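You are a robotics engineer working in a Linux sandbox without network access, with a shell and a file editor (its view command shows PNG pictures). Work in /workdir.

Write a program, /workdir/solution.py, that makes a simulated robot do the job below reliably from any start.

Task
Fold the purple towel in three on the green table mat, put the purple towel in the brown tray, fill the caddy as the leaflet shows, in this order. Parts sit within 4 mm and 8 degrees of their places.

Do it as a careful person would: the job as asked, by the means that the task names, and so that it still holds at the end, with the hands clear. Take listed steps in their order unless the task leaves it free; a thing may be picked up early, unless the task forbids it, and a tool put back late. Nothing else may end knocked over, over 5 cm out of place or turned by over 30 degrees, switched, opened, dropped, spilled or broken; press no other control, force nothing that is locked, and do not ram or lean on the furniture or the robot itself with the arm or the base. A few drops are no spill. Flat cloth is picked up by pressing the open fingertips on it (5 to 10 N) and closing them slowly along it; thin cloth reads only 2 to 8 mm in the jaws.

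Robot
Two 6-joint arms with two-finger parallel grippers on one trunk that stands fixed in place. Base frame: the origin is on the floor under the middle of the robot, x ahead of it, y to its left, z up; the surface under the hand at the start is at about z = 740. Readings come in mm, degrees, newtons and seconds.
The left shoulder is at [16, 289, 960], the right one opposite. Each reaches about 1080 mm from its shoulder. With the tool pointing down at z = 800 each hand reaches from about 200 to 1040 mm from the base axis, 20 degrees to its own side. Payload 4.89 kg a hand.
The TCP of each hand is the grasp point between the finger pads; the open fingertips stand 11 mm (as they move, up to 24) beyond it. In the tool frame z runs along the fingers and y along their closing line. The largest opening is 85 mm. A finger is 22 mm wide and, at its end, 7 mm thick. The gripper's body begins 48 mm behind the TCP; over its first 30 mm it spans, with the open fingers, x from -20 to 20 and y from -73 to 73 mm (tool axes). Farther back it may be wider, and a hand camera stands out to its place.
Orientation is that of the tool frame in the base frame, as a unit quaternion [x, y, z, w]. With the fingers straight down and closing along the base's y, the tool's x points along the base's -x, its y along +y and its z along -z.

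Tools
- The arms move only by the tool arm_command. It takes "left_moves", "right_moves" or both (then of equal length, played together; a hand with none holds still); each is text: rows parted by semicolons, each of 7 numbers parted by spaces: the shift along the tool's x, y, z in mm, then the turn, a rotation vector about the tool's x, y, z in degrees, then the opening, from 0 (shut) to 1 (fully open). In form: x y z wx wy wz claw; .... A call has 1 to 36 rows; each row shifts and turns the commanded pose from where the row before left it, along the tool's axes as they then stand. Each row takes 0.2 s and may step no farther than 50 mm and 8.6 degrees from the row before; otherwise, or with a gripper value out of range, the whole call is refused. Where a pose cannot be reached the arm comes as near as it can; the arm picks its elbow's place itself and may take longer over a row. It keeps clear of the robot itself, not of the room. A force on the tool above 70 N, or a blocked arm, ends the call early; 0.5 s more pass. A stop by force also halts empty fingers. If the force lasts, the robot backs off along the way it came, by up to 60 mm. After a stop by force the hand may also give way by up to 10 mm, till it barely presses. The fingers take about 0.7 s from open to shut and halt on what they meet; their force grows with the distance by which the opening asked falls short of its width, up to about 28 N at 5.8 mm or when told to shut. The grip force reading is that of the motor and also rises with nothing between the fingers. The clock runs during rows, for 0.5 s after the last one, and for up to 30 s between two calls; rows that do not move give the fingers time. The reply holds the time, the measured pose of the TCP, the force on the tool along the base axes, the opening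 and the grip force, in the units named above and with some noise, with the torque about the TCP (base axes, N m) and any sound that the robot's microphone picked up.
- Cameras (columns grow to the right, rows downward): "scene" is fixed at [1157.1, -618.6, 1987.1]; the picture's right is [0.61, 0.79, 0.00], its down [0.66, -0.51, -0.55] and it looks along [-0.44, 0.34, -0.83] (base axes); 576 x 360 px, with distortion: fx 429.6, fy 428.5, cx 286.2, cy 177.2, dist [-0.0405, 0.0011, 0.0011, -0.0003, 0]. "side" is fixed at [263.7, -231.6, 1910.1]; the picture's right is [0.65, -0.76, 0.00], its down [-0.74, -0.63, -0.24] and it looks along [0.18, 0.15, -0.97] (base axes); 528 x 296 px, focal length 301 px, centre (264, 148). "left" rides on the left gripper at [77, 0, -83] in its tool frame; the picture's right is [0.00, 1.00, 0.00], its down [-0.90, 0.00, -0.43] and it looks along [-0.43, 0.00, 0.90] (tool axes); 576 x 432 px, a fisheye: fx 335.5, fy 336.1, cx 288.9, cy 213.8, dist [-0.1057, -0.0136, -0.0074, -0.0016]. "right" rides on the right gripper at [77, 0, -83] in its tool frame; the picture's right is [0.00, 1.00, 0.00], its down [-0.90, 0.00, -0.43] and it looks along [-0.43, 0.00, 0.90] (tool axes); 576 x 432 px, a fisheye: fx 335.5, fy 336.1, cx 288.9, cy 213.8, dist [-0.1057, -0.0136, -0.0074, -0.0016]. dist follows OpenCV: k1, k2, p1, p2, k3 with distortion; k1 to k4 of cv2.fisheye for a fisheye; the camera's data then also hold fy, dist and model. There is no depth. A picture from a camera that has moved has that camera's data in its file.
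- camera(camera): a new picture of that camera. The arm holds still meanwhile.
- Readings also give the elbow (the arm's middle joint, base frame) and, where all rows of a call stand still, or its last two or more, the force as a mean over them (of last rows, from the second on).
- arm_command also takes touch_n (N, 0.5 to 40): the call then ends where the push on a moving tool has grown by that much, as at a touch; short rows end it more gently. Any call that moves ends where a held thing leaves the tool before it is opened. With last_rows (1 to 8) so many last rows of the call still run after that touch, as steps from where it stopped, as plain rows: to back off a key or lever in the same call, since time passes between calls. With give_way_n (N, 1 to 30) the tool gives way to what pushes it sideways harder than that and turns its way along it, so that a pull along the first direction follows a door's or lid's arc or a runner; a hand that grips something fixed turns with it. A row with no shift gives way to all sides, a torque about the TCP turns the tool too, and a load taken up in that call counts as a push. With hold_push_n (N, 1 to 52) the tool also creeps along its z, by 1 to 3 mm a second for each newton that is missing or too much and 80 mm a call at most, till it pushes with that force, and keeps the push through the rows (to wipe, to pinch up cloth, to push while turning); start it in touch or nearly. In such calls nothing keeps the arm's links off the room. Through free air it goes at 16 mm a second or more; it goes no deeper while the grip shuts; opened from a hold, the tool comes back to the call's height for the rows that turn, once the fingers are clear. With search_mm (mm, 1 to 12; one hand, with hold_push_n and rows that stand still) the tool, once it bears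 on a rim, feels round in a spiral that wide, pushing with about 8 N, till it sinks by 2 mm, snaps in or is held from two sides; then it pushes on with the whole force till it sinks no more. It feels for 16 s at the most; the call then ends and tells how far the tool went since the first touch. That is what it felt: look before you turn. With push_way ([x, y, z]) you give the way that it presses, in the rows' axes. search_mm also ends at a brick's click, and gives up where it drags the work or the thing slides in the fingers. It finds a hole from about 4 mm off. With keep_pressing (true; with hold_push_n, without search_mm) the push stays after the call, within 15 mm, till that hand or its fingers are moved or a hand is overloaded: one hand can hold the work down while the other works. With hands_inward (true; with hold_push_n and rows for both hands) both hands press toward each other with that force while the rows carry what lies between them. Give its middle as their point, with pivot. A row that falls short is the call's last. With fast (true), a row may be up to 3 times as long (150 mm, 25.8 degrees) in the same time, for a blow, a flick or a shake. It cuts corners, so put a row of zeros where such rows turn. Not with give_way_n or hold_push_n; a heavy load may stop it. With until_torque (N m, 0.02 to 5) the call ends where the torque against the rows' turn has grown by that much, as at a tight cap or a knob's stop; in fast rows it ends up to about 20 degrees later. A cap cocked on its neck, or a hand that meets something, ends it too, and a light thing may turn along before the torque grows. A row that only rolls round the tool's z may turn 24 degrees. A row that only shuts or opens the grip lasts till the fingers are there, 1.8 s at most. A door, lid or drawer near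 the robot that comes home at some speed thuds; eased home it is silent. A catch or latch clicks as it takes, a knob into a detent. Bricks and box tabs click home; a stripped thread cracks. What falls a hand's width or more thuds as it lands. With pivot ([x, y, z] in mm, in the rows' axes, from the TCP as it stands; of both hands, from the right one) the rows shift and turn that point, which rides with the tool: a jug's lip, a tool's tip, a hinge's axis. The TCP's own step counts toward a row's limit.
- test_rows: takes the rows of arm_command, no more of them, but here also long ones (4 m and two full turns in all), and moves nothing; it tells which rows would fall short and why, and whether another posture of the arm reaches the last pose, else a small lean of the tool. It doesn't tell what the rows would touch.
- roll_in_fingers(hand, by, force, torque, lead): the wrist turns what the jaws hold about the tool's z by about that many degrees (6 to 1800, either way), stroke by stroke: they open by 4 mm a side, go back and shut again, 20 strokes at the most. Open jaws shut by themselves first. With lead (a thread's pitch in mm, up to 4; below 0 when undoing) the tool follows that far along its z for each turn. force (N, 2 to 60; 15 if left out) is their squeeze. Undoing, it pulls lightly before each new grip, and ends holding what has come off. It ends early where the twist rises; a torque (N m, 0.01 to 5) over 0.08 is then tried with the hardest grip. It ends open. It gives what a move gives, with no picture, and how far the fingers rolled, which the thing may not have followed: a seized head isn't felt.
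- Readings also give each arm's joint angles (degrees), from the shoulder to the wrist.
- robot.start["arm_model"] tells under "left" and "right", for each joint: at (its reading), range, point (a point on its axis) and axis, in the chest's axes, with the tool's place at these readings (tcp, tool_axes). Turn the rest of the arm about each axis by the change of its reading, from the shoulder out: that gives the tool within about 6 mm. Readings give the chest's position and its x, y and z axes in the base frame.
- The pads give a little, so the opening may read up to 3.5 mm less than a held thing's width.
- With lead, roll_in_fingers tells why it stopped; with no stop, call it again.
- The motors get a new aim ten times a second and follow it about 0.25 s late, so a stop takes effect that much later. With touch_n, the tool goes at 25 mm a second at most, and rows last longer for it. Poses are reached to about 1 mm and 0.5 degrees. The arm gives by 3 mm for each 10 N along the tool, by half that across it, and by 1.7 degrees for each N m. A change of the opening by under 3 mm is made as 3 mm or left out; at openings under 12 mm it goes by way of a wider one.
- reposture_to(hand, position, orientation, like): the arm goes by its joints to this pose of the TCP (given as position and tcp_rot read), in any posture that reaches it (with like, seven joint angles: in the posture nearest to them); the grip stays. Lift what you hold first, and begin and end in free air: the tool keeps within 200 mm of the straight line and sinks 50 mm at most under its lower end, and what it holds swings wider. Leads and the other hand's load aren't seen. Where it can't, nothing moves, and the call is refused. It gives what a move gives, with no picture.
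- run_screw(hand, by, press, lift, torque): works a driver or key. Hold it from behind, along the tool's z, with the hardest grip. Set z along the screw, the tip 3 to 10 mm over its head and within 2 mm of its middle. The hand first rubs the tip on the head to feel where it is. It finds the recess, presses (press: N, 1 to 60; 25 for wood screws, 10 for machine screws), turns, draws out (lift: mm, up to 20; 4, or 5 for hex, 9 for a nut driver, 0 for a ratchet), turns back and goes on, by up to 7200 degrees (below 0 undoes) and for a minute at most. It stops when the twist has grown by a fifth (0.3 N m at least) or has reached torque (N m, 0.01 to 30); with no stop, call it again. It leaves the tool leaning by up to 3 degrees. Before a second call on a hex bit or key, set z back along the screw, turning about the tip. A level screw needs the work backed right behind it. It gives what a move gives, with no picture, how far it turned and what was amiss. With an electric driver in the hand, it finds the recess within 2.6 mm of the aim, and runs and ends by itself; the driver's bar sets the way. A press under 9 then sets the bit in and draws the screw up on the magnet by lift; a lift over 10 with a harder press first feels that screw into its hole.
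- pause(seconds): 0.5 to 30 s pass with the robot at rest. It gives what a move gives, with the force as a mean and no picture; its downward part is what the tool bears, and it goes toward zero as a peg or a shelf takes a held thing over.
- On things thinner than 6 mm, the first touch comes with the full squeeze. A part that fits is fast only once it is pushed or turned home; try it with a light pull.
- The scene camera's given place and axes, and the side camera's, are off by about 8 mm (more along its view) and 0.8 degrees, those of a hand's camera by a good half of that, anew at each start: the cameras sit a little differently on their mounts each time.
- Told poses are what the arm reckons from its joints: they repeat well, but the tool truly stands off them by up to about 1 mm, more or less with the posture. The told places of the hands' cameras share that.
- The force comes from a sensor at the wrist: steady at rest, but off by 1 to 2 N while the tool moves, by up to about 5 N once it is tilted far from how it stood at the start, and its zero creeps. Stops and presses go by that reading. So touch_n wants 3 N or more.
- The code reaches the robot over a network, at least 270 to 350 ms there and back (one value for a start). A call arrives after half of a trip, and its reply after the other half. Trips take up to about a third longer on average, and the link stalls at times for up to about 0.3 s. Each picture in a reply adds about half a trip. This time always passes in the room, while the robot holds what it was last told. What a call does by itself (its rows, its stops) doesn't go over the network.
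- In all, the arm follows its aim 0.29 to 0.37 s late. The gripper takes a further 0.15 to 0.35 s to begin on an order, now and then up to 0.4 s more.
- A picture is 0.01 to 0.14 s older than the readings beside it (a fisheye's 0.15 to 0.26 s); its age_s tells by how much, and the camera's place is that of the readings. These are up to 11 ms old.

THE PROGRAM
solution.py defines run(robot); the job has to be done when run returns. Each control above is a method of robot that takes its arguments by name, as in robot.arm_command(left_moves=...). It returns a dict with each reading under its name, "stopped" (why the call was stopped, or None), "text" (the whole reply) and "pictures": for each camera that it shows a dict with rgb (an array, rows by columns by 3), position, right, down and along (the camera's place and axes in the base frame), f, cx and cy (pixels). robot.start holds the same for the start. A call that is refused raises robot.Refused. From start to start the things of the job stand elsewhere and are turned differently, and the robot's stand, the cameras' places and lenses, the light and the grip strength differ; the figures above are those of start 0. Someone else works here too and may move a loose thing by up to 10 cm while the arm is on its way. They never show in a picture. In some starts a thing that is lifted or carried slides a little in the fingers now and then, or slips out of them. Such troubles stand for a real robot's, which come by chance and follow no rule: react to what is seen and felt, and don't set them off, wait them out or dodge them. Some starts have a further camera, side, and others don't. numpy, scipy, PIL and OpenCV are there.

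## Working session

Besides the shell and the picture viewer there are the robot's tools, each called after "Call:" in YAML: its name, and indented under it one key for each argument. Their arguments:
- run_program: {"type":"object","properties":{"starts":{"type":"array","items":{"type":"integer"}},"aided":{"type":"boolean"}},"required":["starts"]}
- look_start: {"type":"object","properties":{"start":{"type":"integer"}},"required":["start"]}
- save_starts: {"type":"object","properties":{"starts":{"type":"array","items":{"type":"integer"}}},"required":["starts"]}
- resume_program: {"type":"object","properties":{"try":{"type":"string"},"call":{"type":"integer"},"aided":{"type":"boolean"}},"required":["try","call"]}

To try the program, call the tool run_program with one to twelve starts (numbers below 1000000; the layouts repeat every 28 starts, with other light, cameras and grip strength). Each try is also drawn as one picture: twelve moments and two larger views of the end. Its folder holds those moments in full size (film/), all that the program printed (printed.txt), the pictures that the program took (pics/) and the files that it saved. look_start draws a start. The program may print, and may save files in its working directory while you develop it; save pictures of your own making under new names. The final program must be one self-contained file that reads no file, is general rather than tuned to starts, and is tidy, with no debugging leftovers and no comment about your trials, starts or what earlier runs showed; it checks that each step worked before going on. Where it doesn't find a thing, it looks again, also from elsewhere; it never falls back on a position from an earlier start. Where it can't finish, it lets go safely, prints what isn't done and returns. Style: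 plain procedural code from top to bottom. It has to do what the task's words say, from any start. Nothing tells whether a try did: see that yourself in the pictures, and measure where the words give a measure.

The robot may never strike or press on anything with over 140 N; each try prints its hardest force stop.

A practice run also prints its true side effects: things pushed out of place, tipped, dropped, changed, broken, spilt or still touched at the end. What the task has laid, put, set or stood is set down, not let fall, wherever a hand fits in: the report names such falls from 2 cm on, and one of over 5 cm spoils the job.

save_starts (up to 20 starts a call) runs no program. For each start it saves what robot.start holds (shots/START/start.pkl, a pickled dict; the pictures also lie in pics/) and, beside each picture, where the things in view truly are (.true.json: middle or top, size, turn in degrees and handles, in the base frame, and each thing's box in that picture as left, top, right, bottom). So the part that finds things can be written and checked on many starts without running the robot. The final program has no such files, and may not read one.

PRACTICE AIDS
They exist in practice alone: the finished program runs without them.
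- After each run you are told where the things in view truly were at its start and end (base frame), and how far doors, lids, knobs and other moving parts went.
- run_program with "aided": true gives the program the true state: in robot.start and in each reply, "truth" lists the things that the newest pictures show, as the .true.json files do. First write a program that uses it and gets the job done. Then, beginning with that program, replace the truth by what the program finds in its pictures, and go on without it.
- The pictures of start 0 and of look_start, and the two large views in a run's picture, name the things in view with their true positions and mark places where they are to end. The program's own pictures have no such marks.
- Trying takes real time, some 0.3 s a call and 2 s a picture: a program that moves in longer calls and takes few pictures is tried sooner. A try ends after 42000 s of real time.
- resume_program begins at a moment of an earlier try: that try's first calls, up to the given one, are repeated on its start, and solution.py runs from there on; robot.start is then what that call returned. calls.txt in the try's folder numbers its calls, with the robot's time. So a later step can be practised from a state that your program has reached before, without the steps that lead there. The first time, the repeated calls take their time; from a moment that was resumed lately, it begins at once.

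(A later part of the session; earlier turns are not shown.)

```bash
cd /workdir && cat src/p6_parts.py
```

```text
# ---------------------------------------------------------------- room round the gripper

def bodies(*left_out):
    return np.vstack([placed(pose, MODELS[name]["body"]) for name, pose in state["things"].items()
                      if name not in left_out])


def hand_gap(pose, opening, points):
    """The least distance from the gripper to any of these points."""
    boxes = gripper_boxes(opening)
    near = placed(inverse(pose), points[np.linalg.norm(points - pose[0], axis=1) < 190])
    outside = np.maximum(boxes[:, :1] - near, near - boxes[:, 1:])
    return (np.linalg.norm(outside.clip(0), axis=2) + outside.max(2).clip(None, 0)).min(initial=99)


def gripper_points(pose, opening):
    return placed(pose, np.vstack([grid(*(np.linspace(low, high, int((high - low) / 10) + 2) for low, high in box.T))
                                   for box in gripper_boxes(opening)]))


def height_above_table(pose, opening):
    return pose[0][2] + (gripper_boxes(opening) * pose[1][2]).min(1).sum(1).min() - TABLE


def backed(pose, distance):
    return pose[0] - distance * pose[1][:, 2], pose[1]


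def hover(pose):
    """The pose from which the hand comes straight in."""
    return backed(pose, max(70, (CLEAR - pose[0][2]) / -pose[1][2, 2]))


def cheapest(options, hands, name, passed=()):
    """Of options (cost, tool pose, width, opening, ...) the best one with room for arm and gripper, and its hand."""
    everything, loose = bodies(name), bodies(name, "board", *passed)
    best, least = (None, None), np.inf
    for option in sorted(options, key=lambda option: option[0]):
        cost, pose, closed, opening = option[:4]
        if cost >= least:
            break
        for hand in hands:
            room = min(arm_room({hand: p, other(hand): rest_pose(other(hand))}) for p in (pose, hover(pose)))
            if room < 0 or height_above_table(pose, closed) < 1 or hand_gap(pose, closed, everything) < 0.5:
                continue
            gap = min(hand_gap(backed(pose, distance), opening, loose) for distance in (0, 35, 70))
            total = cost + 60 * (hand != hands[0]) + 3 * max(0, 14 - gap) + 0.5 * max(0, 20 - room)
            if gap > 2 and total < least:
                best, least = (hand, option), total
    return best


# ---------------------------------------------------------------- picking up

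def stands(pose):
    return pose[1][2, 2] > 0.7


def grasps(name):
    """Ways to take a part as it lies: (cost, tool pose, width between the pads, opening)."""
    pose = state["things"][name]
    across, axis = pose[1][:, 1], pose[1][:, 2]
    leans = {0: 0, 12: 15, -12: 15, 25: 40, -25: 40}
    if name not in RINGS:
        sides = [(across, 52)] if name == "drainer" else [(across, 36), (pose[1][:, 0], 56)]
        holds = [(placed(pose, (9 if name == "drainer" else 6) * UP), axis, sign * y, closed, leans)
                 for y, closed in sides for sign in (1, -1)]
    elif stands(pose):
        holds = [(placed(pose, 30 * UP), axis, turn(yaw * axis) @ across, 26, leans) for yaw in range(0, 360, 15)]
    else:
        y = unit(np.cross(UP, axis))
        up = np.cross(axis, y)
        leans = {50: 0, 42: 10, 25: 160, 0: 150, -25: 160}
        holds = [(placed(pose, 32 * UP) - depth * up, up, sign * y, 26,
                  {sign * lean: cost + 5 * (8 - depth) for lean, cost in leans.items()})
                 for sign in (1, -1) for depth in (8, 4)]
    options = []
    for tips, up, y, closed, leans in holds:
        for lean, cost in leans.items():
            z = turn(lean * y) @ -up
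            R = np.c_[np.cross(y, z), y, z]
            p = tips + 11 * abs(np.sin(np.radians(lean))) * up - tip_reach(closed) * z
            cost += 0.08 * abs(heading(-R[:, 0]) + 20) + 0.3 * closed
            cost += 80 * sum(angle_between(y, tried) < 25 for place, tried in state["failed"][name]
                             if np.linalg.norm(place - middle(name)) < 10)
            options += [(cost + extra, (p, R), closed, closed + spare) for spare, extra in ((22, 0), (10, 15), (4, 90))]
    return options


def reach_in(name, hand, pose, opening):
    """Come along the fingers to a grasp, if the part still lies there. True if they got round it untouched."""
    part = state["things"][name]
    depth = tip_reach(opening) - placed(inverse(pose), placed(part, MODELS[name]["body"]))[:, 2].min()
    if travel({hand: (*hover(pose), opening)}) or move({hand: [to(*backed(pose, depth + 22))]}, 16):
        return False
    settle([hand])
    seen, share = fit([picture(hand)], MODELS[name], part, np.eye(6, 2) * 2, (5, 2.5, 1.2))
    log("   last look", share, seen[0] - part[0])  #DEV
    if share < 0.3 or np.linalg.norm(seen[0] - part[0]) > 4:
        return False
    touched = move({hand: [to(*backed(pose, 8)), to(*pose, rows=4)]}, 5, touch_n=5)
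    return not touched or (pose[0] - measured(hand)[0]) @ pose[1][:, 2] < 3


def withdraw(hand, opening):
    """Open the fingers that far and draw them straight out."""
    pose = aim(hand)[:2]
    move({hand: [to(opening=opening), to(rows=2), to(*backed(pose, 12), rows=3), to(*hover(pose))]}, 25)


def squared_grip(name, grip):
    """A part's pose in the tool frame once the pads have centred and squared it."""
    p, R = grip
    centre = MODELS[name]["body"].mean(0)
    if name in RINGS:
        R = turn(swing(R[:, 2], unit(R[:, 2] * (1, 0, 1)))) @ R
    else:
        side = R[:, abs(R[1]).argmax()]
        R = turn(swing(side, np.array([0, np.sign(side[1]), 0]))) @ R
    return placed(grip, centre) * (1, 0, 1) - R @ centre, R


def pick(name):
    """Take a part. Returns the hand, the part's pose in its tool frame and its width there; or None."""
    hand, option = cheapest(grasps(name), HANDS, name)
    if not hand:
        return None
    log("PICK", name, hand, option[0], option[1][1][:, 2], heading(-option[1][1][:, 0]), option[2:])  #DEV
    make_way(hand)
    yaw = heading(np.cross(option[1][1][:, 1], UP))
    views = look(hand, middle(name), 200, yaw, -30) + look(hand, middle(name), 190, yaw, 8)
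    expected = middle(name)
    if not track(views, name):
        search(name, expected)
        return None
    hand, option = cheapest(grasps(name), [hand], name)
    if not hand or np.linalg.norm(middle(name) - expected) > 25:
        return None
    _, pose, closed, opening = option
    around = reach_in(name, hand, pose, opening)
    if around:
        move({hand: [to(opening=closed + 4, rows=2), to(opening=closed - 9, rows=4), to(rows=3)]})
    if not around or not closed - 5 < width(hand) < closed + 2:
        log("GRASP FAILED", around, width(hand))  #DEV
        state["failed"][name].append((middle(name), pose[1][:, 1]))
        withdraw(hand, opening)
        return None
    state["held"][hand] = name
    return hand, squared_grip(name, compose(inverse(measured(hand)), state["things"][name])), closed


# ---------------------------------------------------------------- putting down

def homes(name):
    """The poses that the leaflet gives a part, with their costs."""
    caddy = state["things"]["caddy"]
    if name in RINGS:
        return [(0, compose(caddy, (RINGS[name] - SOCKET_DEPTH * UP, turn(yaw * UP)))) for yaw in range(0, 360, 15)]
    return [(0, compose(caddy, (RECESS + 16 * (name == "soap") * UP, turn(yaw * UP)))) for yaw in (0, 180)]


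def in_the_way(points):
    return state["lanes"].query(points)[0].min() < 10


def free_spots(name):
    """Roomy places to park a part, on the board or on the table beside it, with their costs."""
    board, pose, body = state["things"]["board"], state["things"][name], MODELS[name]["body"]
    neighbours, radius = cKDTree(bodies(name, "board")[:, :2]), np.linalg.norm(body[:, :2], axis=1).max()
    spots = []
    for spot in grid(range(-130, 131, 13), range(-156, 157, 13), [0]):
        inside = min(155 - abs(spot[0]), 90 - abs(spot[1]))
        p = placed(board, spot + 8 * UP * (inside > 0))
        room = neighbours.query(p[:2])[0] - radius
        flat = inside > 6 + 0.7 * radius or (inside < -8 - radius and p[1] > board[0][1])
        reached = min(arm_room({"left": (p + 45 * UP, down(yaw))}) for yaw in (-90, 0)) > 10
        if flat and room > 14 and reached and not in_the_way(np.vstack([p + circle(radius + 4, z) for z in (0, body[:, 2].max())])):
            spots.append((max(0, 45 - room) + 0.03 * np.linalg.norm(p - pose[0]) + 12 * (inside < 0), p))
    lying = MODELS[name]["patterns"][-1][0]
    return [(cost + extra, compose((p, turn(yaw * UP)), rest)) for cost, p in sorted(spots, key=lambda s: s[0])[:40]
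            for extra, rest in [(0, LEVEL_POSE)] + [(150, as_it_lies(pose, lying))] * (not stands(pose))
            for yaw in range(0, 360, 30)]


def as_it_lies(pose, lying):
    """A lying bottle's resting pose, rolled about its axis as it is now."""
    R = turn(-heading(pose[1][:, 2]) * UP) @ pose[1]
    return lying[0], turn(swing(R[:, 2], lying[1][:, 2])) @ R


def choose_place(name, hand, grip, closed, targets, passed=()):
    """The best of these poses for a held part, and the opening to let it go with."""
    options = []
    for cost, target in targets:
        pose = compose(target, inverse(grip))
        lean = angle_between(pose[1][:, 2], -UP)
        cost += 0.2 * lean + 0.05 * np.linalg.norm(turn_vector(aim(hand)[1].T @ pose[1]))
        if lean < 53:
            options.append((cost, pose, closed, closed + 10, target))
    option = cheapest(options, [hand], name, passed)[1]
    return option and option[4]


def carry(name, hand, grip, goal):
    """Bring a held part to a pose, no higher than it takes to pass over the others. True if it's still held."""
    goals, others, held = {hand: (*goal, aim(hand)[2])}, bodies(name), placed(grip, MODELS[name]["body"])
    tree, squeezed = cKDTree(others), width(hand)
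    for floor in np.arange(aim(hand)[0][2] + 25, CLEAR + 60, 10):
        routes = plan_travel(goals, floor)
        if routes and all(tree.query(placed(pose, held))[0].min() > 16 and hand_gap(pose, squeezed, others) > 10
                          and placed(pose, held)[:, 2].min() > TABLE + 22 for pose in routes[hand][1:]):
            break
    return not travel(goals, floor) and width(hand) > squeezed - 3


def without_parts(view):
    """A view with the parts blanked out."""
    hidden = np.any([silhouette(view, placed(pose, MODELS[name]["body"]))
                     for name, pose in state["things"].items() if name in PARTS], axis=0)
    return dict(view, rgb=np.where(hidden[..., None], np.float32(np.nan), view["rgb"]))


def caddy_stayed(views):
    """Whether the caddy still stands about where it stood; if so, its place is brought up to date."""
    found, share = fit([without_parts(view) for view in views], MODELS["caddy"], state["things"]["caddy"],
                       np.diag([2, 2, 0.01, 0.01, 0.01, 1]), (6, 4, 2, 1))
    log("   caddy again", share, found[0] - state["things"]["caddy"][0]); log_found("caddy", found)  #DEV
    return share > 0.4 and note("caddy", found)


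def seen_in_hand(view, name, tool, grip):
    """The pose of a held part, which may have slid down or turned between the pads."""
    (p, R), (x, y, z), pads = compose(tool, grip), tool[1].T, backed(tool, -12)[0]
    lever = np.radians(np.cross(y, p - pads))
    freedom = np.c_[np.r_[x, 0, 0, 0], np.r_[0.3 * y, 0, 0, 0], np.r_[2 * z, 0, 0, 0], np.r_[2 * lever, 2 * y]]
    fits = [fit([view], MODELS[name], compose((pads - slid * UP, turn(angle * y)), (p - pads, R)), freedom, (5, 3, 1.5, 0.8))
            for slid, angle in ((0, 0), (6, 0), (12, 0), (0, 15), (0, -15))]
    seen, share = max(fits, key=lambda result: result[1] + 0.15 * (result is fits[0]))
    log("   in hand", share, (seen[0] - p) @ tool[1], turn_vector(seen[1] @ R.T) @ tool[1]); log_found(name, (p, R), "felt"); log_found(name, seen, "seen")  #DEV
    return seen if share > 0.45 and np.linalg.norm(seen[0] - p) > 1.2 else (p, R)


def recheck(name, hand, grip, target, at_home):
    """Look at the part in the fingers and at the caddy under it. Returns grip and target, or None if amiss."""
    settle([hand])
    view, tool, caddy = picture(hand), measured(hand), state["things"]["caddy"]
    note(name, seen_in_hand(view, name, tool, grip))
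    if at_home and not caddy_stayed([view]):
        return None
    return compose(inverse(tool), state["things"][name]), compose(state["things"]["caddy"], compose(inverse(caddy), target))


def set_down(name, hand, grip, closed, target, at_home):
    """Lower the held part till it bears on its place, feeling for the seat if it lands on a rim, and let go."""
    pose = compose(target, inverse(grip))
    normal = state["things"]["caddy"][1][:, 2] if at_home else UP
    rim = at_home * (SOCKET_DEPTH if name in RINGS else 4.5 * (name == "drainer"))
    move({hand: [to(pose[0] + (rim + 7) * normal, pose[1], rows=2), to(rows=2)]}, 14)
    touched = move({hand: [to(pose[0] - (3 if at_home else 9) * normal)]}, 2, touch_n=4)
    high = (measured(hand)[0] - pose[0]) @ normal
    log("   set down", bool(touched), high)  #DEV
    if touched and rim and high > 0.6 * rim:
        move({hand: [to(rows=3)]}, hold_push_n=6, search_mm=4, push_way=list(-normal @ pose[1]))
        log("   searched", (measured(hand)[0] - pose[0]))  #DEV
    state["things"][name] = compose(measured(hand), grip)
    move({hand: [to(measured(hand)[0] + 0.2 * normal)]})
    withdraw(hand, closed + (3.5 if at_home and name == "drainer" else 10))
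    state["held"][hand] = None


def shift_part(name, to_home):
    """One attempt to bring a part home or to a free spot. True if it was set down in the caddy.

    A lying bottle is first stood on a free spot.
    """
    hold = pick(name)
    if not hold:
        return False
    hand, grip, closed = hold
    target = to_home and stands(state["things"][name]) and choose_place(name, *hold, homes(name), ("caddy", "drainer"))
    for at_home in (True, False)[not target:]:
        target = target if at_home else choose_place(name, *hold, free_spots(name)) or state["things"][name]
        pose = compose(target, inverse(grip))
        log("PLACE", name, at_home, target[0], pose[1][:, 2], heading(-pose[1][:, 0]))  #DEV
        if not carry(name, hand, grip, (pose[0] + 28 * UP, pose[1])):
            break
        checked = recheck(name, hand, grip, target, at_home)
        if checked:
            set_down(name, hand, checked[0], closed, checked[1], at_home)
            return at_home
    log("CARRY FAILED")  #DEV
    state["things"][name] = compose(measured(hand), grip)
    let_go(hand)
    return False


def let_go(hand):
    """Set down whatever the hand holds, open it and raise it."""
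    if state["held"][hand] and width(hand) > aim(hand)[2] + 2:
        move({hand: [to(at_height(aim(hand)[0], TABLE + 20))]}, 4, touch_n=5)
    withdraw(hand, min(85, width(hand) + 16))
    state["held"][hand] = None


def first_to_move(name):
    """A part itself if it can be taken as it lies, or else the nearest loose neighbour that can."""
    distances = {part: np.linalg.norm(middle(part) - middle(name)) for part in PARTS
                 if part in state["things"] and (part == name or part not in state["home"])}
    near = sorted((part for part in distances if distances[part] < 130), key=distances.get)
    part = next((part for part in near if cheapest(grasps(part), HANDS, part)[0]), None)
    require(part, f"no hand gets round the {TITLES.get(name, name)}")
    return part


def clear(lanes):
    """Park the parts that lie at these points, the tall ones first."""
    state["lanes"] = cKDTree(lanes)
    for _ in range(12):
        names = [name for name in reversed(PARTS) if name in state["things"]
                 and in_the_way(placed(state["things"][name], MODELS[name]["body"]))]
        log("CLEAR", names)  #DEV
        if not names:
            return
        shift_part(first_to_move(max(names, key=lambda name: middle(name)[2])), False)
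    require(False, "the parts that are in the way could not be put aside")


# ---------------------------------------------------------------- filling the caddy

def is_home(views, name):
    """Whether these views show a part where the leaflet has it."""
    model, home = MODELS[name], homes(name)[0][1]
    above_rim = dict(model, pieces=model["pieces"][name in RINGS:])
    freedom = np.diag([3, 3, 3, 0.5, 0.5, 0.1] if name in RINGS else [3, 3, 3, 4, 4, 5])
    seen, share = fit(views, above_rim, home, freedom, (5, 3, 1.5))
    p, R = compose(inverse(home), seen)
    log("   home?", name, share, p, turn_vector(R)); log_found(name, seen, "seated")  #DEV
    sits = share > 0.5 and np.hypot(p[0], p[1]) < 3.2 and abs(p[2]) < 3.5 and np.linalg.norm(turn_vector(R)) < 5
    return sits and note(name, seen)


def see_caddy():
    """Look at the caddy from two sides, wherever it stands by now. Returns the views."""
    views = caddy_views()
    if views and caddy_stayed(views):
        return views
    if not track(views, "caddy"):
        search("caddy", middle("caddy"))
    views = caddy_views()
    track(views, "caddy", 20)
    return views


def fill_caddy():
    """Put in one part after the other, and after each see which of them sit in their places."""
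    see_caddy()
    clear(gripper_points(compose(state["things"]["caddy"], (RECESS + 30 * UP, down())), 62))
    for _ in range(18):
        name = next(name for name in PARTS if name not in state["home"])
        if name not in state["things"]:
            search(name, middle("board"))
        part = first_to_move(name)
        if shift_part(part, part == name):
            views = see_caddy()
            state["home"] = {part for part in state["home"] | {name} if is_home(views, part)}
            if "soap" in state["home"] or name == "soap":
                state["home"].add("drainer")  # hidden under the soap
            if len(state["home"]) == len(PARTS):
                return
    require(False, f"the {TITLES.get(name, name)} does not sit in its place")
```

```bash
cd /workdir && cat src/p2_camera.py src/p3_fit.py src/p4_models.py src/p5_look.py; cat dev/ed.py dev/tl.sh dev/shot.py
```

```text
# ---------------------------------------------------------------- cameras

def camera_pose(view):
    """The camera's told pose, corrected for its mount by a shift and by a turn about the fingertips."""
    mount, fingertips = state["mount"].get(view["hand"], np.zeros(6)), np.array([0, 29.0, 118.0])
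    told = np.c_[view["right"], view["down"], view["along"]]
    axes = told @ turn(mount[3:])
    return view["position"] + told @ (mount[:3] + fingertips) - axes @ fingertips, axes


def project(view, points):
    position, axes = camera_pose(view)
    x, y, z = np.moveaxis((points - position) @ axes, -1, 0)
    aside, k = np.hypot(x, y).clip(1e-9), view.get("dist", np.zeros(5))
    if view.get("model") == "fisheye":
        a = np.arctan2(aside, z)
        size = a * np.polyval([*k[3::-1], 1], a.clip(0, 1.2) ** 2)
    else:
        a = aside / z.clip(1e-3)
        size = a * np.polyval([k[4], k[1], k[0], 1], a.clip(0, 1.2) ** 2)
    focal = np.array([view["f"], view.get("fy", view["f"])])
    return np.stack([x, y], -1) * (size / aside)[..., None] * focal + (view["cx"], view["cy"])


def read(image, pixels):
    """The image's values between its pixels; not a number outside it."""
    flat = pixels.reshape(-1, 2).astype(np.float32).clip(-9, 9999)
    padded = np.resize(flat, (-(-len(flat) // 500), 500, 2))
    values = cv2.remap(image, padded, None, cv2.INTER_LINEAR, borderValue=(np.nan,) * 4)
    return values.reshape(-1, *image.shape[2:])[:len(flat)].reshape(pixels.shape[:-1] + image.shape[2:])


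def sample(view, layer, points):
    return read(view[layer], project(view, points))


def silhouette(view, points):
    mask = np.zeros(view["rgb"].shape[:2], np.uint8)
    pixels = project(view, points).clip(-2000, 2000).round().astype(np.int32)
    return cv2.fillConvexPoly(mask, cv2.convexHull(pixels), 1) > 0


def ramp(values, none, full):
    return ((values - none) / (full - none)).clip(0, 1)


def colour_layers(rgb):
    """How well each pixel fits each colour. Light and shade change red - blue, but hardly red + blue."""
    logs = np.log(cv2.GaussianBlur(rgb, (0, 0), 0.7) + 8)
    red, blue, level = logs[..., 0] - logs[..., 1], logs[..., 2] - logs[..., 1], logs.max(2)
    magenta, lit = red + blue, ramp(level, 3.3, 3.8)
    neutral = ramp(abs(magenta - 0.02), 0.13, 0.07) * ramp(blue, -0.34, -0.22) * ramp(blue, 0.22, 0.14)
    pink = (ramp(magenta, 0.08, 0.18) * ramp(blue, 0.12, 0.08) * ramp(red - blue, 0.0, 0.06)
            * ramp(blue + 0.35 * red, -0.03, 0.04) * ramp(level, 3.7, 4.1))
    glare = ramp(logs.min(2), 5.33, 5.43) * ramp(blue, -0.04, -0.02) * ramp(red - blue, -0.04, -0.02)
    return {"purple": ramp(magenta, 0.13, 0.23) * ramp(blue, 0.06, 0.11) * ramp(red, -0.02, 0.06) * lit,
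            "pink": np.maximum(pink, glare * ramp(cv2.blur(pink, (21, 21)), 0.02, 0.08)),
            "brown": ramp(magenta, 0.08, 0.18) * ramp(blue, 0.06, 0.0),
            "blue": ramp(blue - red, 0.15, 0.4) * ramp(red, 0.0, -0.1) * ramp(magenta, -0.3, -0.15) * lit,
            "green": ramp(magenta, -0.3, -0.6) * ramp(red, -0.05, -0.18) * lit,
            "orange": ramp(blue + 0.6 * red, -0.22, -0.42) * ramp(red, 0.08, 0.2) * lit,
            "wood": ramp(blue, -0.12, -0.2) * ramp(blue + 0.6 * red, -0.42, -0.3) * ramp(red, 0, 0.06)
            * ramp(magenta, 0.14, 0.06) * lit,
            "mat": ramp(magenta, -0.1, -0.18) * ramp(magenta, -0.55, -0.4) * ramp(red, 0.06, 0.0) * ramp(level, 5.57, 5.54),
            "white": neutral * ramp(level, 4.4, 4.9),
            "grey": neutral * ramp(level, 5.4, 5.1),
            "level": level, "bluish": blue - red, "greenish": -magenta, "yellowish": -blue}


def make_view(picture, hand=None, blank=True):
    """A picture with its colour layers, blanked where the lens or the gripper hides the scene."""
    view = dict(picture, hand=hand, rgb=picture["rgb"].astype(np.float32))
    rows, columns = np.indices(view["rgb"].shape[:2])
    hidden = np.zeros(rows.shape, bool)
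    if hand and blank:
        for box in [*gripper_boxes(width(hand))[:6], np.array([(-20, -22, -70), (20, 22, -48)])]:
            hidden |= silhouette(view, placed(measured(hand), grid(*(box + [[-1], [1]]).T)))
        hidden |= np.hypot(columns - view["cx"], rows - view["cy"]) > 0.88 * view["f"]
    view.update(colour_layers(view["rgb"]))
    for layer in ("rgb", *colour_layers(view["rgb"][:1])):
        view[layer][hidden] = np.nan
    return view
# ---------------------------------------------------------------- fitting a thing's outlines to pictures

def outline(view, pose, corners, solid):
    """Visible points along the outline of a convex piece, and the outward directions in the picture."""
    pixels = project(view, placed(pose, corners))
    hull = cv2.convexHull(pixels.astype(np.float32), returnPoints=False)[:, 0]
    loop = np.r_[hull, hull[0]]
    run = np.r_[0, np.cumsum(np.linalg.norm(np.diff(corners[loop], axis=0), axis=1))]
    steps = np.arange(1.2, run[-1] - 1, 2.5) + np.array([[0], [-1], [1]])
    points, behind, ahead = np.stack([np.interp(steps, run, axis) for axis in corners[loop].T], -1)
    along = unit(project(view, placed(pose, ahead)) - project(view, placed(pose, behind)))
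    nearer = points + 3 * unit(placed(inverse(pose), camera_pose(view)[0]) - points)
    visible = (nearer @ solid[:, :3].T + solid[:, 3]).max(1) > -0.45
    return points[visible], (along[:, ::-1] * (1, -1))[visible]


def find_edges(view, pose, model, reach):
    """For each outline point, the fitting edge in the picture within reach (mm), and how clear it is."""
    found = []
    span = reach * view["f"] / np.linalg.norm(pose[0] - view["position"])
    offsets = np.arange(-int(2 * span) - 8, int(2 * span) + 9) / 2
    for corners, layer, contrast in model["pieces"]:
        points, outward = outline(view, pose, corners, model["solid"])
        pixels = project(view, placed(pose, points))
        lines = pixels[:, None] + offsets[:, None] * outward[:, None]
        rgb, cue = read(view["rgb"], lines), read(view[layer], lines)
        slope = np.linalg.norm(rgb[:, 7:-3] - rgb[:, 3:-7], axis=-1)
        sharp = slope / (rgb[:, 10:] + rgb[:, :-10] + 40).mean(-1)
        fits = ramp((cue[:, :-10] - cue[:, 10:]) / contrast, 0, 1) if contrast else 0.7
        before, here, after = slope[:, :-2], slope[:, 1:-1], slope[:, 2:]
        clarity = np.nan_to_num((fits * sharp / (sharp + 0.06))[:, 1:-1]) * (here >= before) * (here > after)
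        best = np.arange(len(points)), (clarity * np.exp(-0.5 * (offsets[6:-6] / (span + 1)) ** 2)).argmax(1)
        shift = offsets[6:-6] + np.nan_to_num(0.25 * (after - before) / (2 * here - before - after).clip(1e-3))
        found.append(np.c_[points, pixels + shift[best][:, None] * outward, outward, clarity[best],
                           np.isfinite(here[:, here.shape[1] // 2])])
    return np.vstack(found)


def fit(views, model, pose, freedom, reaches=(7, 4, 2, 1.2), tune_mount=False):
    """Refine a pose till the model's outlines lie on the pictures' edges.

    freedom is a 6 x n matrix of the shifts and turns to be expected. With tune_mount the camera's mount is
    corrected too, so that the views agree. Returns the pose and the share of the outline that was found.
    """
    hand, count = views[0]["hand"], freedom.shape[1]
    values = np.zeros(count + 6 * tune_mount)
    first_mount = state["mount"][hand]

    def apply(values):
        if tune_mount:
            state["mount"][hand] = first_mount + values[count:] * (0.1, 0.1, 0.1, 0.15, 0.15, 0.15)
        change = freedom @ values[:count]
        return pose[0] + change[:3], turn(change[3:]) @ pose[1]

    def misses(values):
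        moved = apply(values)
        return np.concatenate([((project(view, placed(moved, e[:, :3])) - e[:, 3:5]) * e[:, 5:7]).sum(1)
                               for view, e in zip(views, edges)])

    for reach in reaches:
        edges = [find_edges(view, apply(values), model, reach) for view in views]
        clarity, seen = np.vstack(edges)[:, 7:].T
        miss = misses(values)
        slopes = np.array([misses(values + 0.01 * step) - miss for step in np.eye(len(values))]).T / 0.01
        change = np.zeros(len(values))
        for scale in np.geomspace(2 * reach, 0.4 + 0.15 * reach, 8):
            weighted = slopes.T * clarity ** 2 / (1 + ((miss + slopes @ change) / scale) ** 2) ** 1.5
            change = -np.linalg.solve(weighted @ slopes + np.eye(len(values)), weighted @ miss + values)
        values = values + change
    found = (abs(misses(values)) < 1.3) & (clarity > 0.25)
    return apply(values), found.sum() / max(seen.sum(), 0.25 * len(seen))
# ---------------------------------------------------------------- what the things look like
# A model has its origin under its middle. Its pieces are convex outlines, each with the layer that is higher
# inside than outside. A pattern is a resting pose with probes: a layer, the contrast expected between two
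# sets of points, and those sets.

LEVEL_POSE = (np.zeros(3), np.eye(3))


def rounded(length, breadth, radius, z):
    arc = circle(radius, z, 16) @ turn(11.25 * UP)
    return arc + np.sign(arc) * (length / 2 - radius, breadth / 2 - radius, 0)


def faces(length, breadth, *heights):
    return grid(*(np.linspace(-size / 2, size / 2, int(size / 6) + 2) for size in (length, breadth)), heights)


def side_probes(layer, contrast, length, breadth, z, inset, outset):
    along, probes = np.linspace(-0.38, 0.38, 7), []
    for sign in (1, -1):
        probes += [(layer, contrast, *(grid([sign * (length / 2 + d)], along * breadth, [z]) for d in (-inset, outset))),
                   (layer, contrast, *(grid(along * length, [sign * (breadth / 2 + d)], [z]) for d in (-inset, outset)))]
    return probes


def make_model(body, pieces, patterns, yaws, proof, round_body=False):
    solid = ConvexHull(np.vstack([piece[0] for piece in pieces])).equations if round_body else np.eye(1, 4, 3)
    return {"body": body, "pieces": pieces, "patterns": patterns, "yaws": yaws, "solid": solid, "proof": proof}


def bottle_model(colour):
    def tube(*rims):
        return np.vstack([circle(*rim) for rim in rims])

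    pieces = [(tube((11.6, 0), (13, 1), (13, 25.5)), TINTS[colour], 0.16),
              (tube((13, 44), (13, 54), (9, 59.5)), TINTS[colour], 0.16), (tube((9, 59.5), (9, 71.5)), "level", 0)]
    standing = [(colour, 0.5, circle(10, z, 8), circle(22, z, 8)) for z in (14, 54)]
    standing.append((colour, 0.4, circle(12, 54, 8), circle(3, 71, 4)))
    lying = [(colour, 0.6, grid(band, [-6, 6], [15]), grid(beside, aside, [15])) for band, beside, aside in
             (([-30, -18], [-30, -18], [-19, 19]), ([16], [16], [-19, 19]), ([-18, 16], [0], [-6, 6]),
              ([16], [32], [0]), ([-30], [-44], [0]))]
    body = tube(*[(13, z, 12) for z in range(0, 57, 7)], (9, 64, 12), (9, 72, 12))
    return make_model(body, pieces, [(LEVEL_POSE, standing), ((np.array([-36, 0, 13.0]), turn([0, 90, 0])), lying)],
                      range(0, 360, 15), 0.55, round_body=True)


def caddy_model():
    rings = [(RINGS[colour], TINTS[colour]) for colour in RINGS]
    pieces = [(circle(19) + ring, tint, 0.12) for ring, tint in rings]
    pieces.append((grid([-43, 43], [-53, 3], [13]), "level", 0))
    probes = [(tint, 0.16, circle(17, 0, 12) + ring, circle(22.5, 0, 12) + ring) for ring, tint in rings]
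    body = np.vstack([faces(140, 116, 13), faces(140, 48, 22) + (0, 34, 0)])
    return make_model(body, pieces, [(LEVEL_POSE, probes)], range(0, 360, 4), 0.5)


def drainer_model():
    gaps = np.arange(-2, 3) * 14.4
    pieces = [(grid([x - 2.2, x + 2.2], [-26, 26], [16]), "level", -0.25) for x in gaps]
    pieces.append((grid([-41, 41], [-26, 26], [16]), "level", 0))
    probes = [("level", 0.45, grid([x + side * 7.2], [-21, -8, 8, 21], [16]), grid([x], [-21, -8, 8, 21], [16]))
              for x in gaps for side in (1, -1)]
    return make_model(faces(82, 52, 0, 16), pieces, [(LEVEL_POSE, probes)], range(0, 180, 6), 0.6)


def soap_model():
    shell = np.vstack([rounded(56 - 2 * inset, 36 - 2 * inset, 5 - inset, z)
                       for inset, rise in ((4.5, 0), (1.5, 1.5), (0, 5)) for z in (rise, 19 - rise)])
    probes = side_probes("pink", 0.6, 56, 36, 13, 4, 6)
    return make_model(faces(56, 36, 0, 19), [(shell, "pink", 0.3)], [(LEVEL_POSE, probes)], range(0, 180, 10), 0.55)


def holder_model(colour, length, breadth, height):
    shell = np.vstack([rounded(length, breadth, 16, height), rounded(length - 8, breadth - 8, 16, 0)])
    probes = side_probes(colour, 0.6, length, breadth, height / 2, 8, height / 2)
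    return make_model(faces(length, breadth, height), [(shell, colour, 0.3)], [(LEVEL_POSE, probes)],
                      range(0, 180, 3), 0.4)


def board_model():
    probes = side_probes("yellowish", -0.16, 299, 169, 8, 6, 4)
    return make_model(faces(310, 180, 8), [(rounded(299, 169, 1, 8), "yellowish", -0.1)], [(LEVEL_POSE, probes)],
                      range(0, 180, 2), 0.4)


RECESS, SOCKET_DEPTH = np.array([0.0, -25.0, 8.5]), 13.0
RINGS = {"blue": np.array([45.0, 34, 22]), "green": np.array([0.0, 34, 22]), "orange": np.array([-45.0, 34, 22])}
TINTS = {"blue": "bluish", "green": "greenish", "orange": "yellowish"}
MODELS = {"caddy": caddy_model(), "drainer": drainer_model(), "soap": soap_model(),
          **{colour: bottle_model(colour) for colour in RINGS},
          "tray": holder_model("brown", 375, 235, 28), "box": holder_model("mat", 200, 140, 70), "board": board_model()}


# ---------------------------------------------------------------- finding things in pictures

def match(views, probes, yaws, centre, reach):
    """The few places and yaws within reach of a centre where the probes fit the views best."""
    cell = 2.0
    margin = int(max(np.linalg.norm(points[:, :2], axis=1).max() for probe in probes for points in probe[2:]) / cell) + 2
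    xs, ys = (np.arange(-int(r / cell) - margin, int(r / cell) + margin + 1) * cell for r in reach)
    plane = centre + np.dstack([*np.meshgrid(xs, ys, indexing="ij"), np.zeros((len(xs), len(ys)))])
    nx, ny = len(xs) - 2 * margin, len(ys) - 2 * margin
    scores = np.zeros((len(yaws), nx, ny), np.float32)
    for view in views:
        wanted = {(probe[0], points[0, 2]) for probe in probes for points in probe[2:]}
        maps = {(layer, z): sample(view, layer, plane + z * UP) for layer, z in wanted}
        for score, yaw in zip(scores, yaws):
            R, product = turn(yaw * UP), 1
            for layer, contrast, *sets in probes:
                high, low = (sum(maps[layer, points[0, 2]][i:i + nx, j:j + ny]
                                 for i, j, _ in (points @ R.T / cell + margin).round().astype(int)) / len(points)
                             for points in sets)
                product = product * cv2.patchNaNs((high - low) / contrast, 0.16).clip(0.08, 1.3)
            fitness = product ** (1 / len(probes))
            score += 0.3 * fitness + 0.7 * cv2.dilate(fitness, np.ones((3, 3)))
    best, places = scores.max(0), []
    for _ in range(4):
        i, j = np.unravel_index(best.argmax(), best.shape)
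        if best[i, j] > max(0.2 * len(views), 0.6 * scores.max()):
            pose = plane[i + margin, j + margin], turn(yaws[scores[:, i, j].argmax()] * UP)
            places.append((pose, best[i, j] / scores.max()))
        best[max(i - 4, 0):i + 5, max(j - 4, 0):j + 5] = 0
    return places


def detect(views, name, centre, reach, guess=None):
    """The pose of a thing that lies within reach of a centre, or None."""
    model, loose = MODELS[name], name in PARTS + ("caddy",)
    freedom = np.diag([6, 6, 5, 6, 6, 8] if loose else [9, 9, 0.1, 0.1, 0.1, 3])
    starts = [(compose(place, rest), score) for rest, probes in model["patterns"]
              for place, score in match(views, probes, model["yaws"], at_height(centre, TABLE + 6 * loose), reach)]
    fits = [(*fit(views, model, pose, freedom, (14, 7, 4, 2, 1.2)[loose:]), score)
            for pose, score in starts + [(guess, 0.95)] * bool(guess)]
    log("   detect", name, [(round(float(f[1]), 2), round(float(f[2]), 2)) for f in fits])  #DEV
    state["last"] = fits  #DEV
    pose, share, _ = max(fits, key=lambda result: result[1] + 0.3 * result[2], default=(None, 0, 0))
    if pose:
        pose = pose[0] + max(0, TABLE - placed(pose, model["body"])[:, 2].min()) * UP, pose[1]
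    log_found(name, pose if share > model["proof"] else None)  #DEV
    return pose if share > model["proof"] else None


def calibrate(hand, picture):
    """Correct the told place of a hand's camera by where it sees its own open fingertips."""
    view, (p, R), half = make_view(picture, hand, blank=False), measured(hand), width(hand) / 2
    profile = [(11, -2), (11, 9.4), (10, 10.4), (-10, 10.4), (-11, 9.4), (-11, -15)]
    pads = [np.array([(x, side * y, z) for x, z in profile for y in (half, half + 6.5)]) for side in (1, -1)]
    model = {"pieces": [(pad, "level", -0.4) for pad in pads], "solid": np.array([[-0.5, 0, 0.86, 6.6]])}
    points, outward = map(np.vstack, zip(*(outline(view, (p, R), pad, model["solid"]) for pad in pads)))
    axes = camera_pose(view)[1]
    shifts = grid(range(-12, 13), range(-12, 13), range(-20, 21, 2)) @ axes.T
    pixels = project(view, placed((p, R), points) + shifts[:, None])
    contrast = read(view["level"], pixels + 3 * outward) - read(view["level"], pixels - 3 * outward)
    shift = shifts[contrast.clip(-0.5, 0.8).mean(1).argmax()]
    (seen, _), share = fit([view], model, (p + shift, R), np.eye(6, 3) * 3, (1.5, 0.8, 0.5))
    if share > state["mount proof"][hand]:
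        state["mount proof"][hand] = share
        state["mount"][hand] = state["mount"][hand] + np.r_[(p - seen) @ axes, 0, 0, 0]
    log("calibrate", hand, share, state["mount"][hand])  #DEV
# ---------------------------------------------------------------- looking

def picture(hand):
    reply = state["robot"].camera(camera=hand)
    if width(hand) > 84 and state["mount proof"][hand] < 0.79:
        calibrate(hand, reply["pictures"][hand])
    log_view(reply)  #DEV
    return make_view(reply["pictures"][hand], hand)


def look(hand, target, distance, yaw, tilt):
    """Picture a target from about this distance, yaw and tilt. Returns a list of that view, or an empty one."""
    changes = sorted(itertools.product(range(-90, 91, 15), range(-40, 41, 10)), key=lambda c: abs(c[0]) + 2 * abs(c[1]))
    for yaw_change, tilt_change in changes:
        R = down(yaw + yaw_change, tilt + tilt_change)
        sight = R @ unit(np.array([-0.22, 0, 1]))
        p = target - distance * sight - R @ (77, 0, -83)
        goal = {hand: (p + sight * max(0, CLEAR - p[2]) / sight[2], R, 85.0)}
        if -46 < tilt + tilt_change < 36 and arm_room({**state["aim"], **goal}) > 5 and plan_travel(goal, CLEAR):
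            travel(goal)
            return [picture(hand)]
    return []


def middle(name):
    return placed(state["things"][name], MODELS[name]["body"].mean(0))


def note(name, pose):
    """Remember where a thing was found, if it was."""
    if pose:
        state["things"][name] = pose
    return bool(pose)


def track(views, name, reach=130):
    """Find a thing again, about where it was last seen."""
    return bool(views) and note(name, detect(views, name, middle(name), (reach, reach), state["things"][name]))


def overview(centre):
    make_way("left")
    return [view for shift, yaw, tilt in (((0, 20, 0), -90, -12), ((-50, 0, 0), 0, -20), ((0, -20, 0), 80, -8))
            for view in look("left", centre + shift, 400, yaw, tilt)]


def search(name, centre):
    """Look for a thing about a place, then farther and farther from it, with either hand."""
    for shift in ((0, 0, 0), (-60, -250, 0), (-60, 200, 0), (0, -500, 0), (0, 450, 0)):
        target = at_height(centre, TABLE) + shift
        hand = min(HANDS, key=lambda h: abs(target[1] + 100 - state["base"][h][1]))
        make_way(hand)
        views = []
        for yaw in (-70, 70, 0):
            views += look(hand, target, 400, yaw, -28)
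            if len(views) > (name in PARTS) and note(name, detect(views, name, target, (300, 260))):
                return
    require(False, f"the {TITLES.get(name, name)} was not found")


def caddy_views():
    make_way("left")
    yaws = sorted((-80, 40), key=lambda yaw: abs(yaw - heading(-aim("left")[1][:, 0])))
    return [view for yaw in yaws for view in look("left", middle("caddy"), 240, yaw, 5)]


def survey(centre):
    """Find the caddy, true up the left camera on its rings, and find the parts and what stands near them."""
    views = overview(centre)
    if not any(note("caddy", detect([view], "caddy", centre, (300, 260))) for view in views):
        search("caddy", centre)
    close = caddy_views()
    state["mount proof"]["left"] = 1.0
    note("caddy", fit(close + views, MODELS["caddy"], state["things"]["caddy"], np.eye(6) * 8, tune_mount=True)[0])
    log("mount", state["mount"]["left"].round(2).tolist()); log_found("caddy", state["things"]["caddy"])  #DEV
    for name in PARTS + ("board",):
        note(name, detect(views, name, centre, (300, 260)))
    if "board" not in state["things"]:
        search("board", centre)
    beyond = at_height(middle("board"), TABLE) + (60, 190, 0)
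    views = look("left", beyond, 400, -90, -12)
    note("box", views and detect(views, "box", beyond, (220, 90)))
    for name in PARTS:
        if name not in state["things"]:
            note(name, views and detect(views, name, beyond, (300, 160)))
def sub(f,a,b,c=1):
    f='/workdir/src/'+f+'.py'; s=open(f).read(); assert a in s,(f,a); open(f,'w').write(s.replace(a,b,c))
def cut(f,a,b,new):
    f='/workdir/src/'+f+'.py'; s=open(f).read(); i=s.index(a); j=s.index(b,i) if b else len(s); open(f,'w').write(s[:i]+new+s[j:])
#!/bin/bash
for d in "$@"; do echo "## $d"; grep -E "FORCED|REAL|^ARC|HANG|SLIDE|SQUARE|NO WAY|left the tool|out of reach|blocked|STOPPED|CARRY|IN TRAY|NUDGE" $d/log.txt | sed -E 's/ e \[[^]]*\]//g; s/ F \[[^]]*\]//g; s/out of reach .*can: //; s/: the held thing.*//; s/  +/ /g' | cut -c1-150 | tr '\n' '|'; echo; done
# shot.py out cols scale marker back rundirs... : the picture(s) taken `back` views before each log line with marker
import sys,pickle,cv2,numpy as np,re
out,cols,scale,marker,back=sys.argv[1],int(sys.argv[2]),float(sys.argv[3]),sys.argv[4],int(sys.argv[5])
ims=[]
for d in sys.argv[6:]:
    n=0
    for l in open(d+'/log.txt'):
        if l.startswith('   view'): n=int(l.split()[1])
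        elif re.search(marker,l):
            try: im=cv2.imdecode(pickle.load(open('%s/v%03d.pkl'%(d,n-back),'rb'))['pic']['png'],1)
            except FileNotFoundError: continue
            im=cv2.resize(im,None,fx=scale,fy=scale,interpolation=cv2.INTER_AREA)
            cv2.putText(im,d.split('/')[-1]+' v%d'%(n-back),(2,12),0,0.4,(0,255,255),1); ims.append(im)
h=max(i.shape[0] for i in ims);w=max(i.shape[1] for i in ims)
M=np.zeros(((len(ims)+cols-1)//cols*h,min(cols,len(ims))*w,3),np.uint8)
for k,i in enumerate(ims): M[k//cols*h:k//cols*h+i.shape[0],k%cols*w:k%cols*w+i.shape[1]]=i
cv2.imwrite(out,M)
```

```bash
cd /workdir && dev/tl.sh runs/035_start5 runs/035_start23 runs/035_start13 runs/035_start8; python3 dev/shot.py /tmp/a.png 6 0.42 'TOWEL seen' 0 runs/035_start5 runs/035_start23 runs/035_start13
```

```text
## runs/035_start5
ARC 1 20 [-101.5 -101.5]| t=95.6 l [ 271.1 -133. 843.5] w 4.0 r [ 528.1 -137.3 843.4] w 0.0 stopped in row 9 (right hand)|SQUARE? 444.06 [309.1 434.3] 0.87|SQUARE? 442.57 [309.1 434.3] 0.87|SLIDE 1 57 [226.3 218. ]|SLIDE 1 17 [182.1 174.1]|SLIDE 1 17 [178.2 163.8]|SLIDE 1 17 [173.3 161. ]|HANG -1 [ 519.5 92.2 1196.4] [ 0. 0.3 -0.9]|SQUARE? 444.06 [303.1 436.1] 0.85|SQUARE? 442.57 [303.1 436.1] 0.85|HANG -1 [ 544.9 66.9 1196.4] [ 0. 0. -1.]|SQUARE? 444.06 [300.6 442.9] 0.9|SQUARE? 442.57 [300.6 442.9] 0.9|SLIDE 1 17 [185.1 187.7]|HANG -1 [ 584.1 52.4 1196.4] [ 0. 0. -1.]|SQUARE? 444.06 [306.5 452. ] 0.9|SQUARE? 442.57 [306.5 452. ] 0.9|SLIDE 1 22 [ 97.1 105. ]|HANG -1 [ 610.3 26. 1196.4] [ 0. 0. -1.]|SQUARE? 444.06 [321. 428.] 0.88|SQUARE? 442.57 [321. 428.] 0.88|HANG -1 [ 614.5 19.1 1196.4] [ 0. 0. -1.]|SQUARE? 444.06 [313. 441.] 0.92|SQUARE? 442.57 [313. 441.] 0.92|SLIDE 1 22 [190.8 189.9]|HANG -1 [ 641.5 -0.3 1196.4] [ 0. 0. -1.]|STOPPED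 the towel would not lie folded|
## runs/035_start23
SLIDE -1 100 [-98.9 -94.1]|ARC 1 15 [-100.8 -100.8]|SQUARE? 198.21 [320.5 221.8] 0.89|SQUARE? 301.58 [320.5 221.8] 0.89|SQUARE? 341.0 [320.5 221.8] 0.89|SQUARE? 440.37 [320.5 221.8] 0.89|SLIDE 1 167 [220.5 231.8]|SLIDE 1 117 [220.2 219.9]|HANG -1 [ 543.1 172. 1194.5] [-0.1 0.3 -0.9]|SQUARE? 341.0 [302.2 415.7] 0.89|SQUARE? 440.37 [302.2 415.7] 0.89|HANG -1 [ 543.6 164.7 1194.5] [ 0. 0. -1.]|SQUARE? 341.0 [301.8 423.7] 0.92|SQUARE? 440.37 [301.8 423.7] 0.92|SLIDE -1 117 [-187.2 -173.7]|SLIDE -1 52 [-101.7 -116.4]|ARC 1 15 [-100.8 -100.8]| t=497.6 l [ 383.2 -273.1 799.5] w 7.9 r [ 633.3 -204.9 791.5] w 4.0 row 14 (row 14: the arm would meet the other arm; short by 8.0 mm and 1.0 degrees| t=500.3 l [ 385.5 -278.3 786.8] w 7.9 r [ 635.1 -206.7 778. ] w 4.0 row 1 (row 1: the arm would meet the other arm; short by 8.0 mm and 1.0 degrees)'| t=507.0 l [ 389.5 -290.2 783.4] w 24.5 r [ 636.1 -208.7 779.6] w 24.8 row 3 (row 3: the arm would meet the other arm; short by 3.0 mm and 1.0 degrees| t=510.8 l [ 389.3 -290. 831.1] w 24.5 r [ 635.8 -208.5 813.2] w 24.8 row 7 (row 7: the arm would meet the other arm; short by 13.0 mm and 0.0 degrees| t=513.6 l [ 389.1 -290. 857.4] w 24.5 row 1 (row 1: the arm would meet the other arm; short by 18.0 mm and 0.0 degrees)']| t=517.4 l [ 389.3 -290. 875.3] w 85.3 r [ 635.9 -209. 865.9] w 24.8 row 2 (row 2: the arm would meet the other arm; short by 9.0 mm and 0.0 degrees)'|SQUARE? 198.21 [307.7 269.7] 0.88|SQUARE? 301.58 [307.7 269.7] 0.88|SQUARE? 341.0 [307.7 269.7] 0.88|SQUARE? 440.37 [307.7 269.7] 0.88|SLIDE 1 92 [163.6 180.2]|SLIDE 1 102 [185.9 185. ]|HANG -1 [ 536.3 196.8 1194.5] [-0.1 0.3 -0.9]|NO WAY {'left': (array([ 440.1, 461.9, 1000. ]), array([ 0., 0., -1.]), array([ 396.4, -266.3,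 875. ]))}|SQUARE? 341.0 [302. 402.9] 0.87|SQUARE? 440.37 [302. 402.9] 0.87|HANG -1 [ 524.7 185. 1194.5] [ 0. 0. -1.]|SQUARE? 341.0 [302.2 446.6] 0.89|SQUARE? 440.37 [302.2 446.6] 0.89|HANG -1 [ 529.8 178.5 1194.5] [ 0. 0. -1.]|STOPPED the towel would not lie folded|
## runs/035_start13
ARC 1 30 [-101.2 -101.2]|SQUARE? 300.1 [311.4 304.7] 0.94|ARC -1 -30 [127.2 126.2]| t=181.9 l [ 373. -189.5 845.9] w 0.0 r [ 626.5 -195.6 846.4] w 4.0 stopped in row 11 (left hand)|SQUARE? 296.74 [308.2 295.3] 0.71|SQUARE? 290.33 [308.2 295.3] 0.71|HANG 1 [ 629.3 -345.5 992. ] [ 0. 0. -1.]|SQUARE? 296.74 [315.4 297.2] 0.89|SQUARE? 290.33 [315.4 297.2] 0.89|HANG 1 [ 627.5 -331.8 992. ] [ 0. 0. -1.]|SQUARE? 296.74 [316.1 303.1] 0.86|SQUARE? 290.33 [316.1 303.1] 0.86|HANG 1 [ 618.8 -327. 992. ] [ 0. 0. -1.]|SQUARE? 296.74 [313.6 302.9] 0.91|SQUARE? 290.33 [313.6 302.9] 0.91|HANG 1 [ 620.3 -321.3 992. ] [ 0. 0. -1.]|SQUARE? 296.74 [309.8 288.9] 0.93|ARC -1 -30 [113.3 113.3]|SQUARE? 153.57 [323.4 149.7] 0.87|CARRY -1 [ 509.5 -144.5 740. ] [-0.8 -0.2 -0.5]|HANGS [[133, 5, 357], [227, 6, 85], [170, -55, 73], [87, -12, 337]]|IN TRAY [-5.5 5. 0. ] [-161.3 -87.9 0. ] [155. 55.5 0. ]|
## runs/035_start8
SLIDE -1 100 [-117.7 -106.3]|ARC 1 25 [-103.6 -103.6]|SQUARE? 200.36 [310.2 216.6] 0.9|SLIDE 1 102.64 [143.8 163.8]|SLIDE 1 127 [217.5 233.9]|SLIDE 1 17 [119.5 123.3]|ARC -1 -30 [125.4 125.8]| t=311.0 l [ 403.5 -240. 820.8] w 0.0 r [ 652.6 -186.4 822.3] w 8.1 stopped in row 4 (left hand)|SQUARE? 297.78 [305.8 301.7] 0.93|ARC -1 -30 [124.3 121.3]| t=359.9 l [ 417.6 -250.7 815.6] w 0.0 r [ 658.4 -197.5 817. ] w 5.9 stopped in row 3 (left hand)|SQUARE? 297.78 [304.6 305.3] 0.93|ARC -1 -30 [124.9 122.1]| t=404.9 l [ 421.1 -257.8 820. ] w 0.0 r [ 661.3 -199.6 820.8] w 5.9 stopped in row 4 (left hand)|SQUARE?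 297.78 [304.3 307.4] 0.92|SLIDE 1 22 [124.6 125.7]|ARC -1 -30 [125.2 125.7]| t=472.9 l [ 418.5 -252.2 818.1] w 0.0 r [ 663.7 -193.3 817. ] w 4.5 stopped in row 3 (left hand)|SQUARE? 297.78 [306.7 301.9] 0.93|ARC -1 -30 [124.4 122. ]| t=518.6 l [ 427. -257.9 820.6] w 0.0 r [ 664.6 -198.2 820.2] w 4.5 stopped in row 4 (left hand)|SQUARE? 297.78 [307.4 304.6] 0.92|SLIDE 1 22 [125. 122.4]|ARC -1 -30 [125.8 125.5]| t=587.2 l [ 420. -248.6 821.2] w 0.0 r [ 664.3 -191.1 821.7] w 5.6 stopped in row 4 (left hand)|SQUARE? 297.78 [307.6 303.4] 0.93|ARC -1 -30 [121. 121.1]|SQUARE? 152.14 [306. 154.8] 0.94|CARRY -1 [513. -50.1 740. ] [-0.7 0.1 -0.7]|HANGS [[89, 30, 311], [183, 70, 79], [183, -44, 75], [78, -19, 321]]|IN TRAY [-10.8 -7.2 0. ] [-167.9 -75.8 0. ] [145.2 73.9 0. ]|
```

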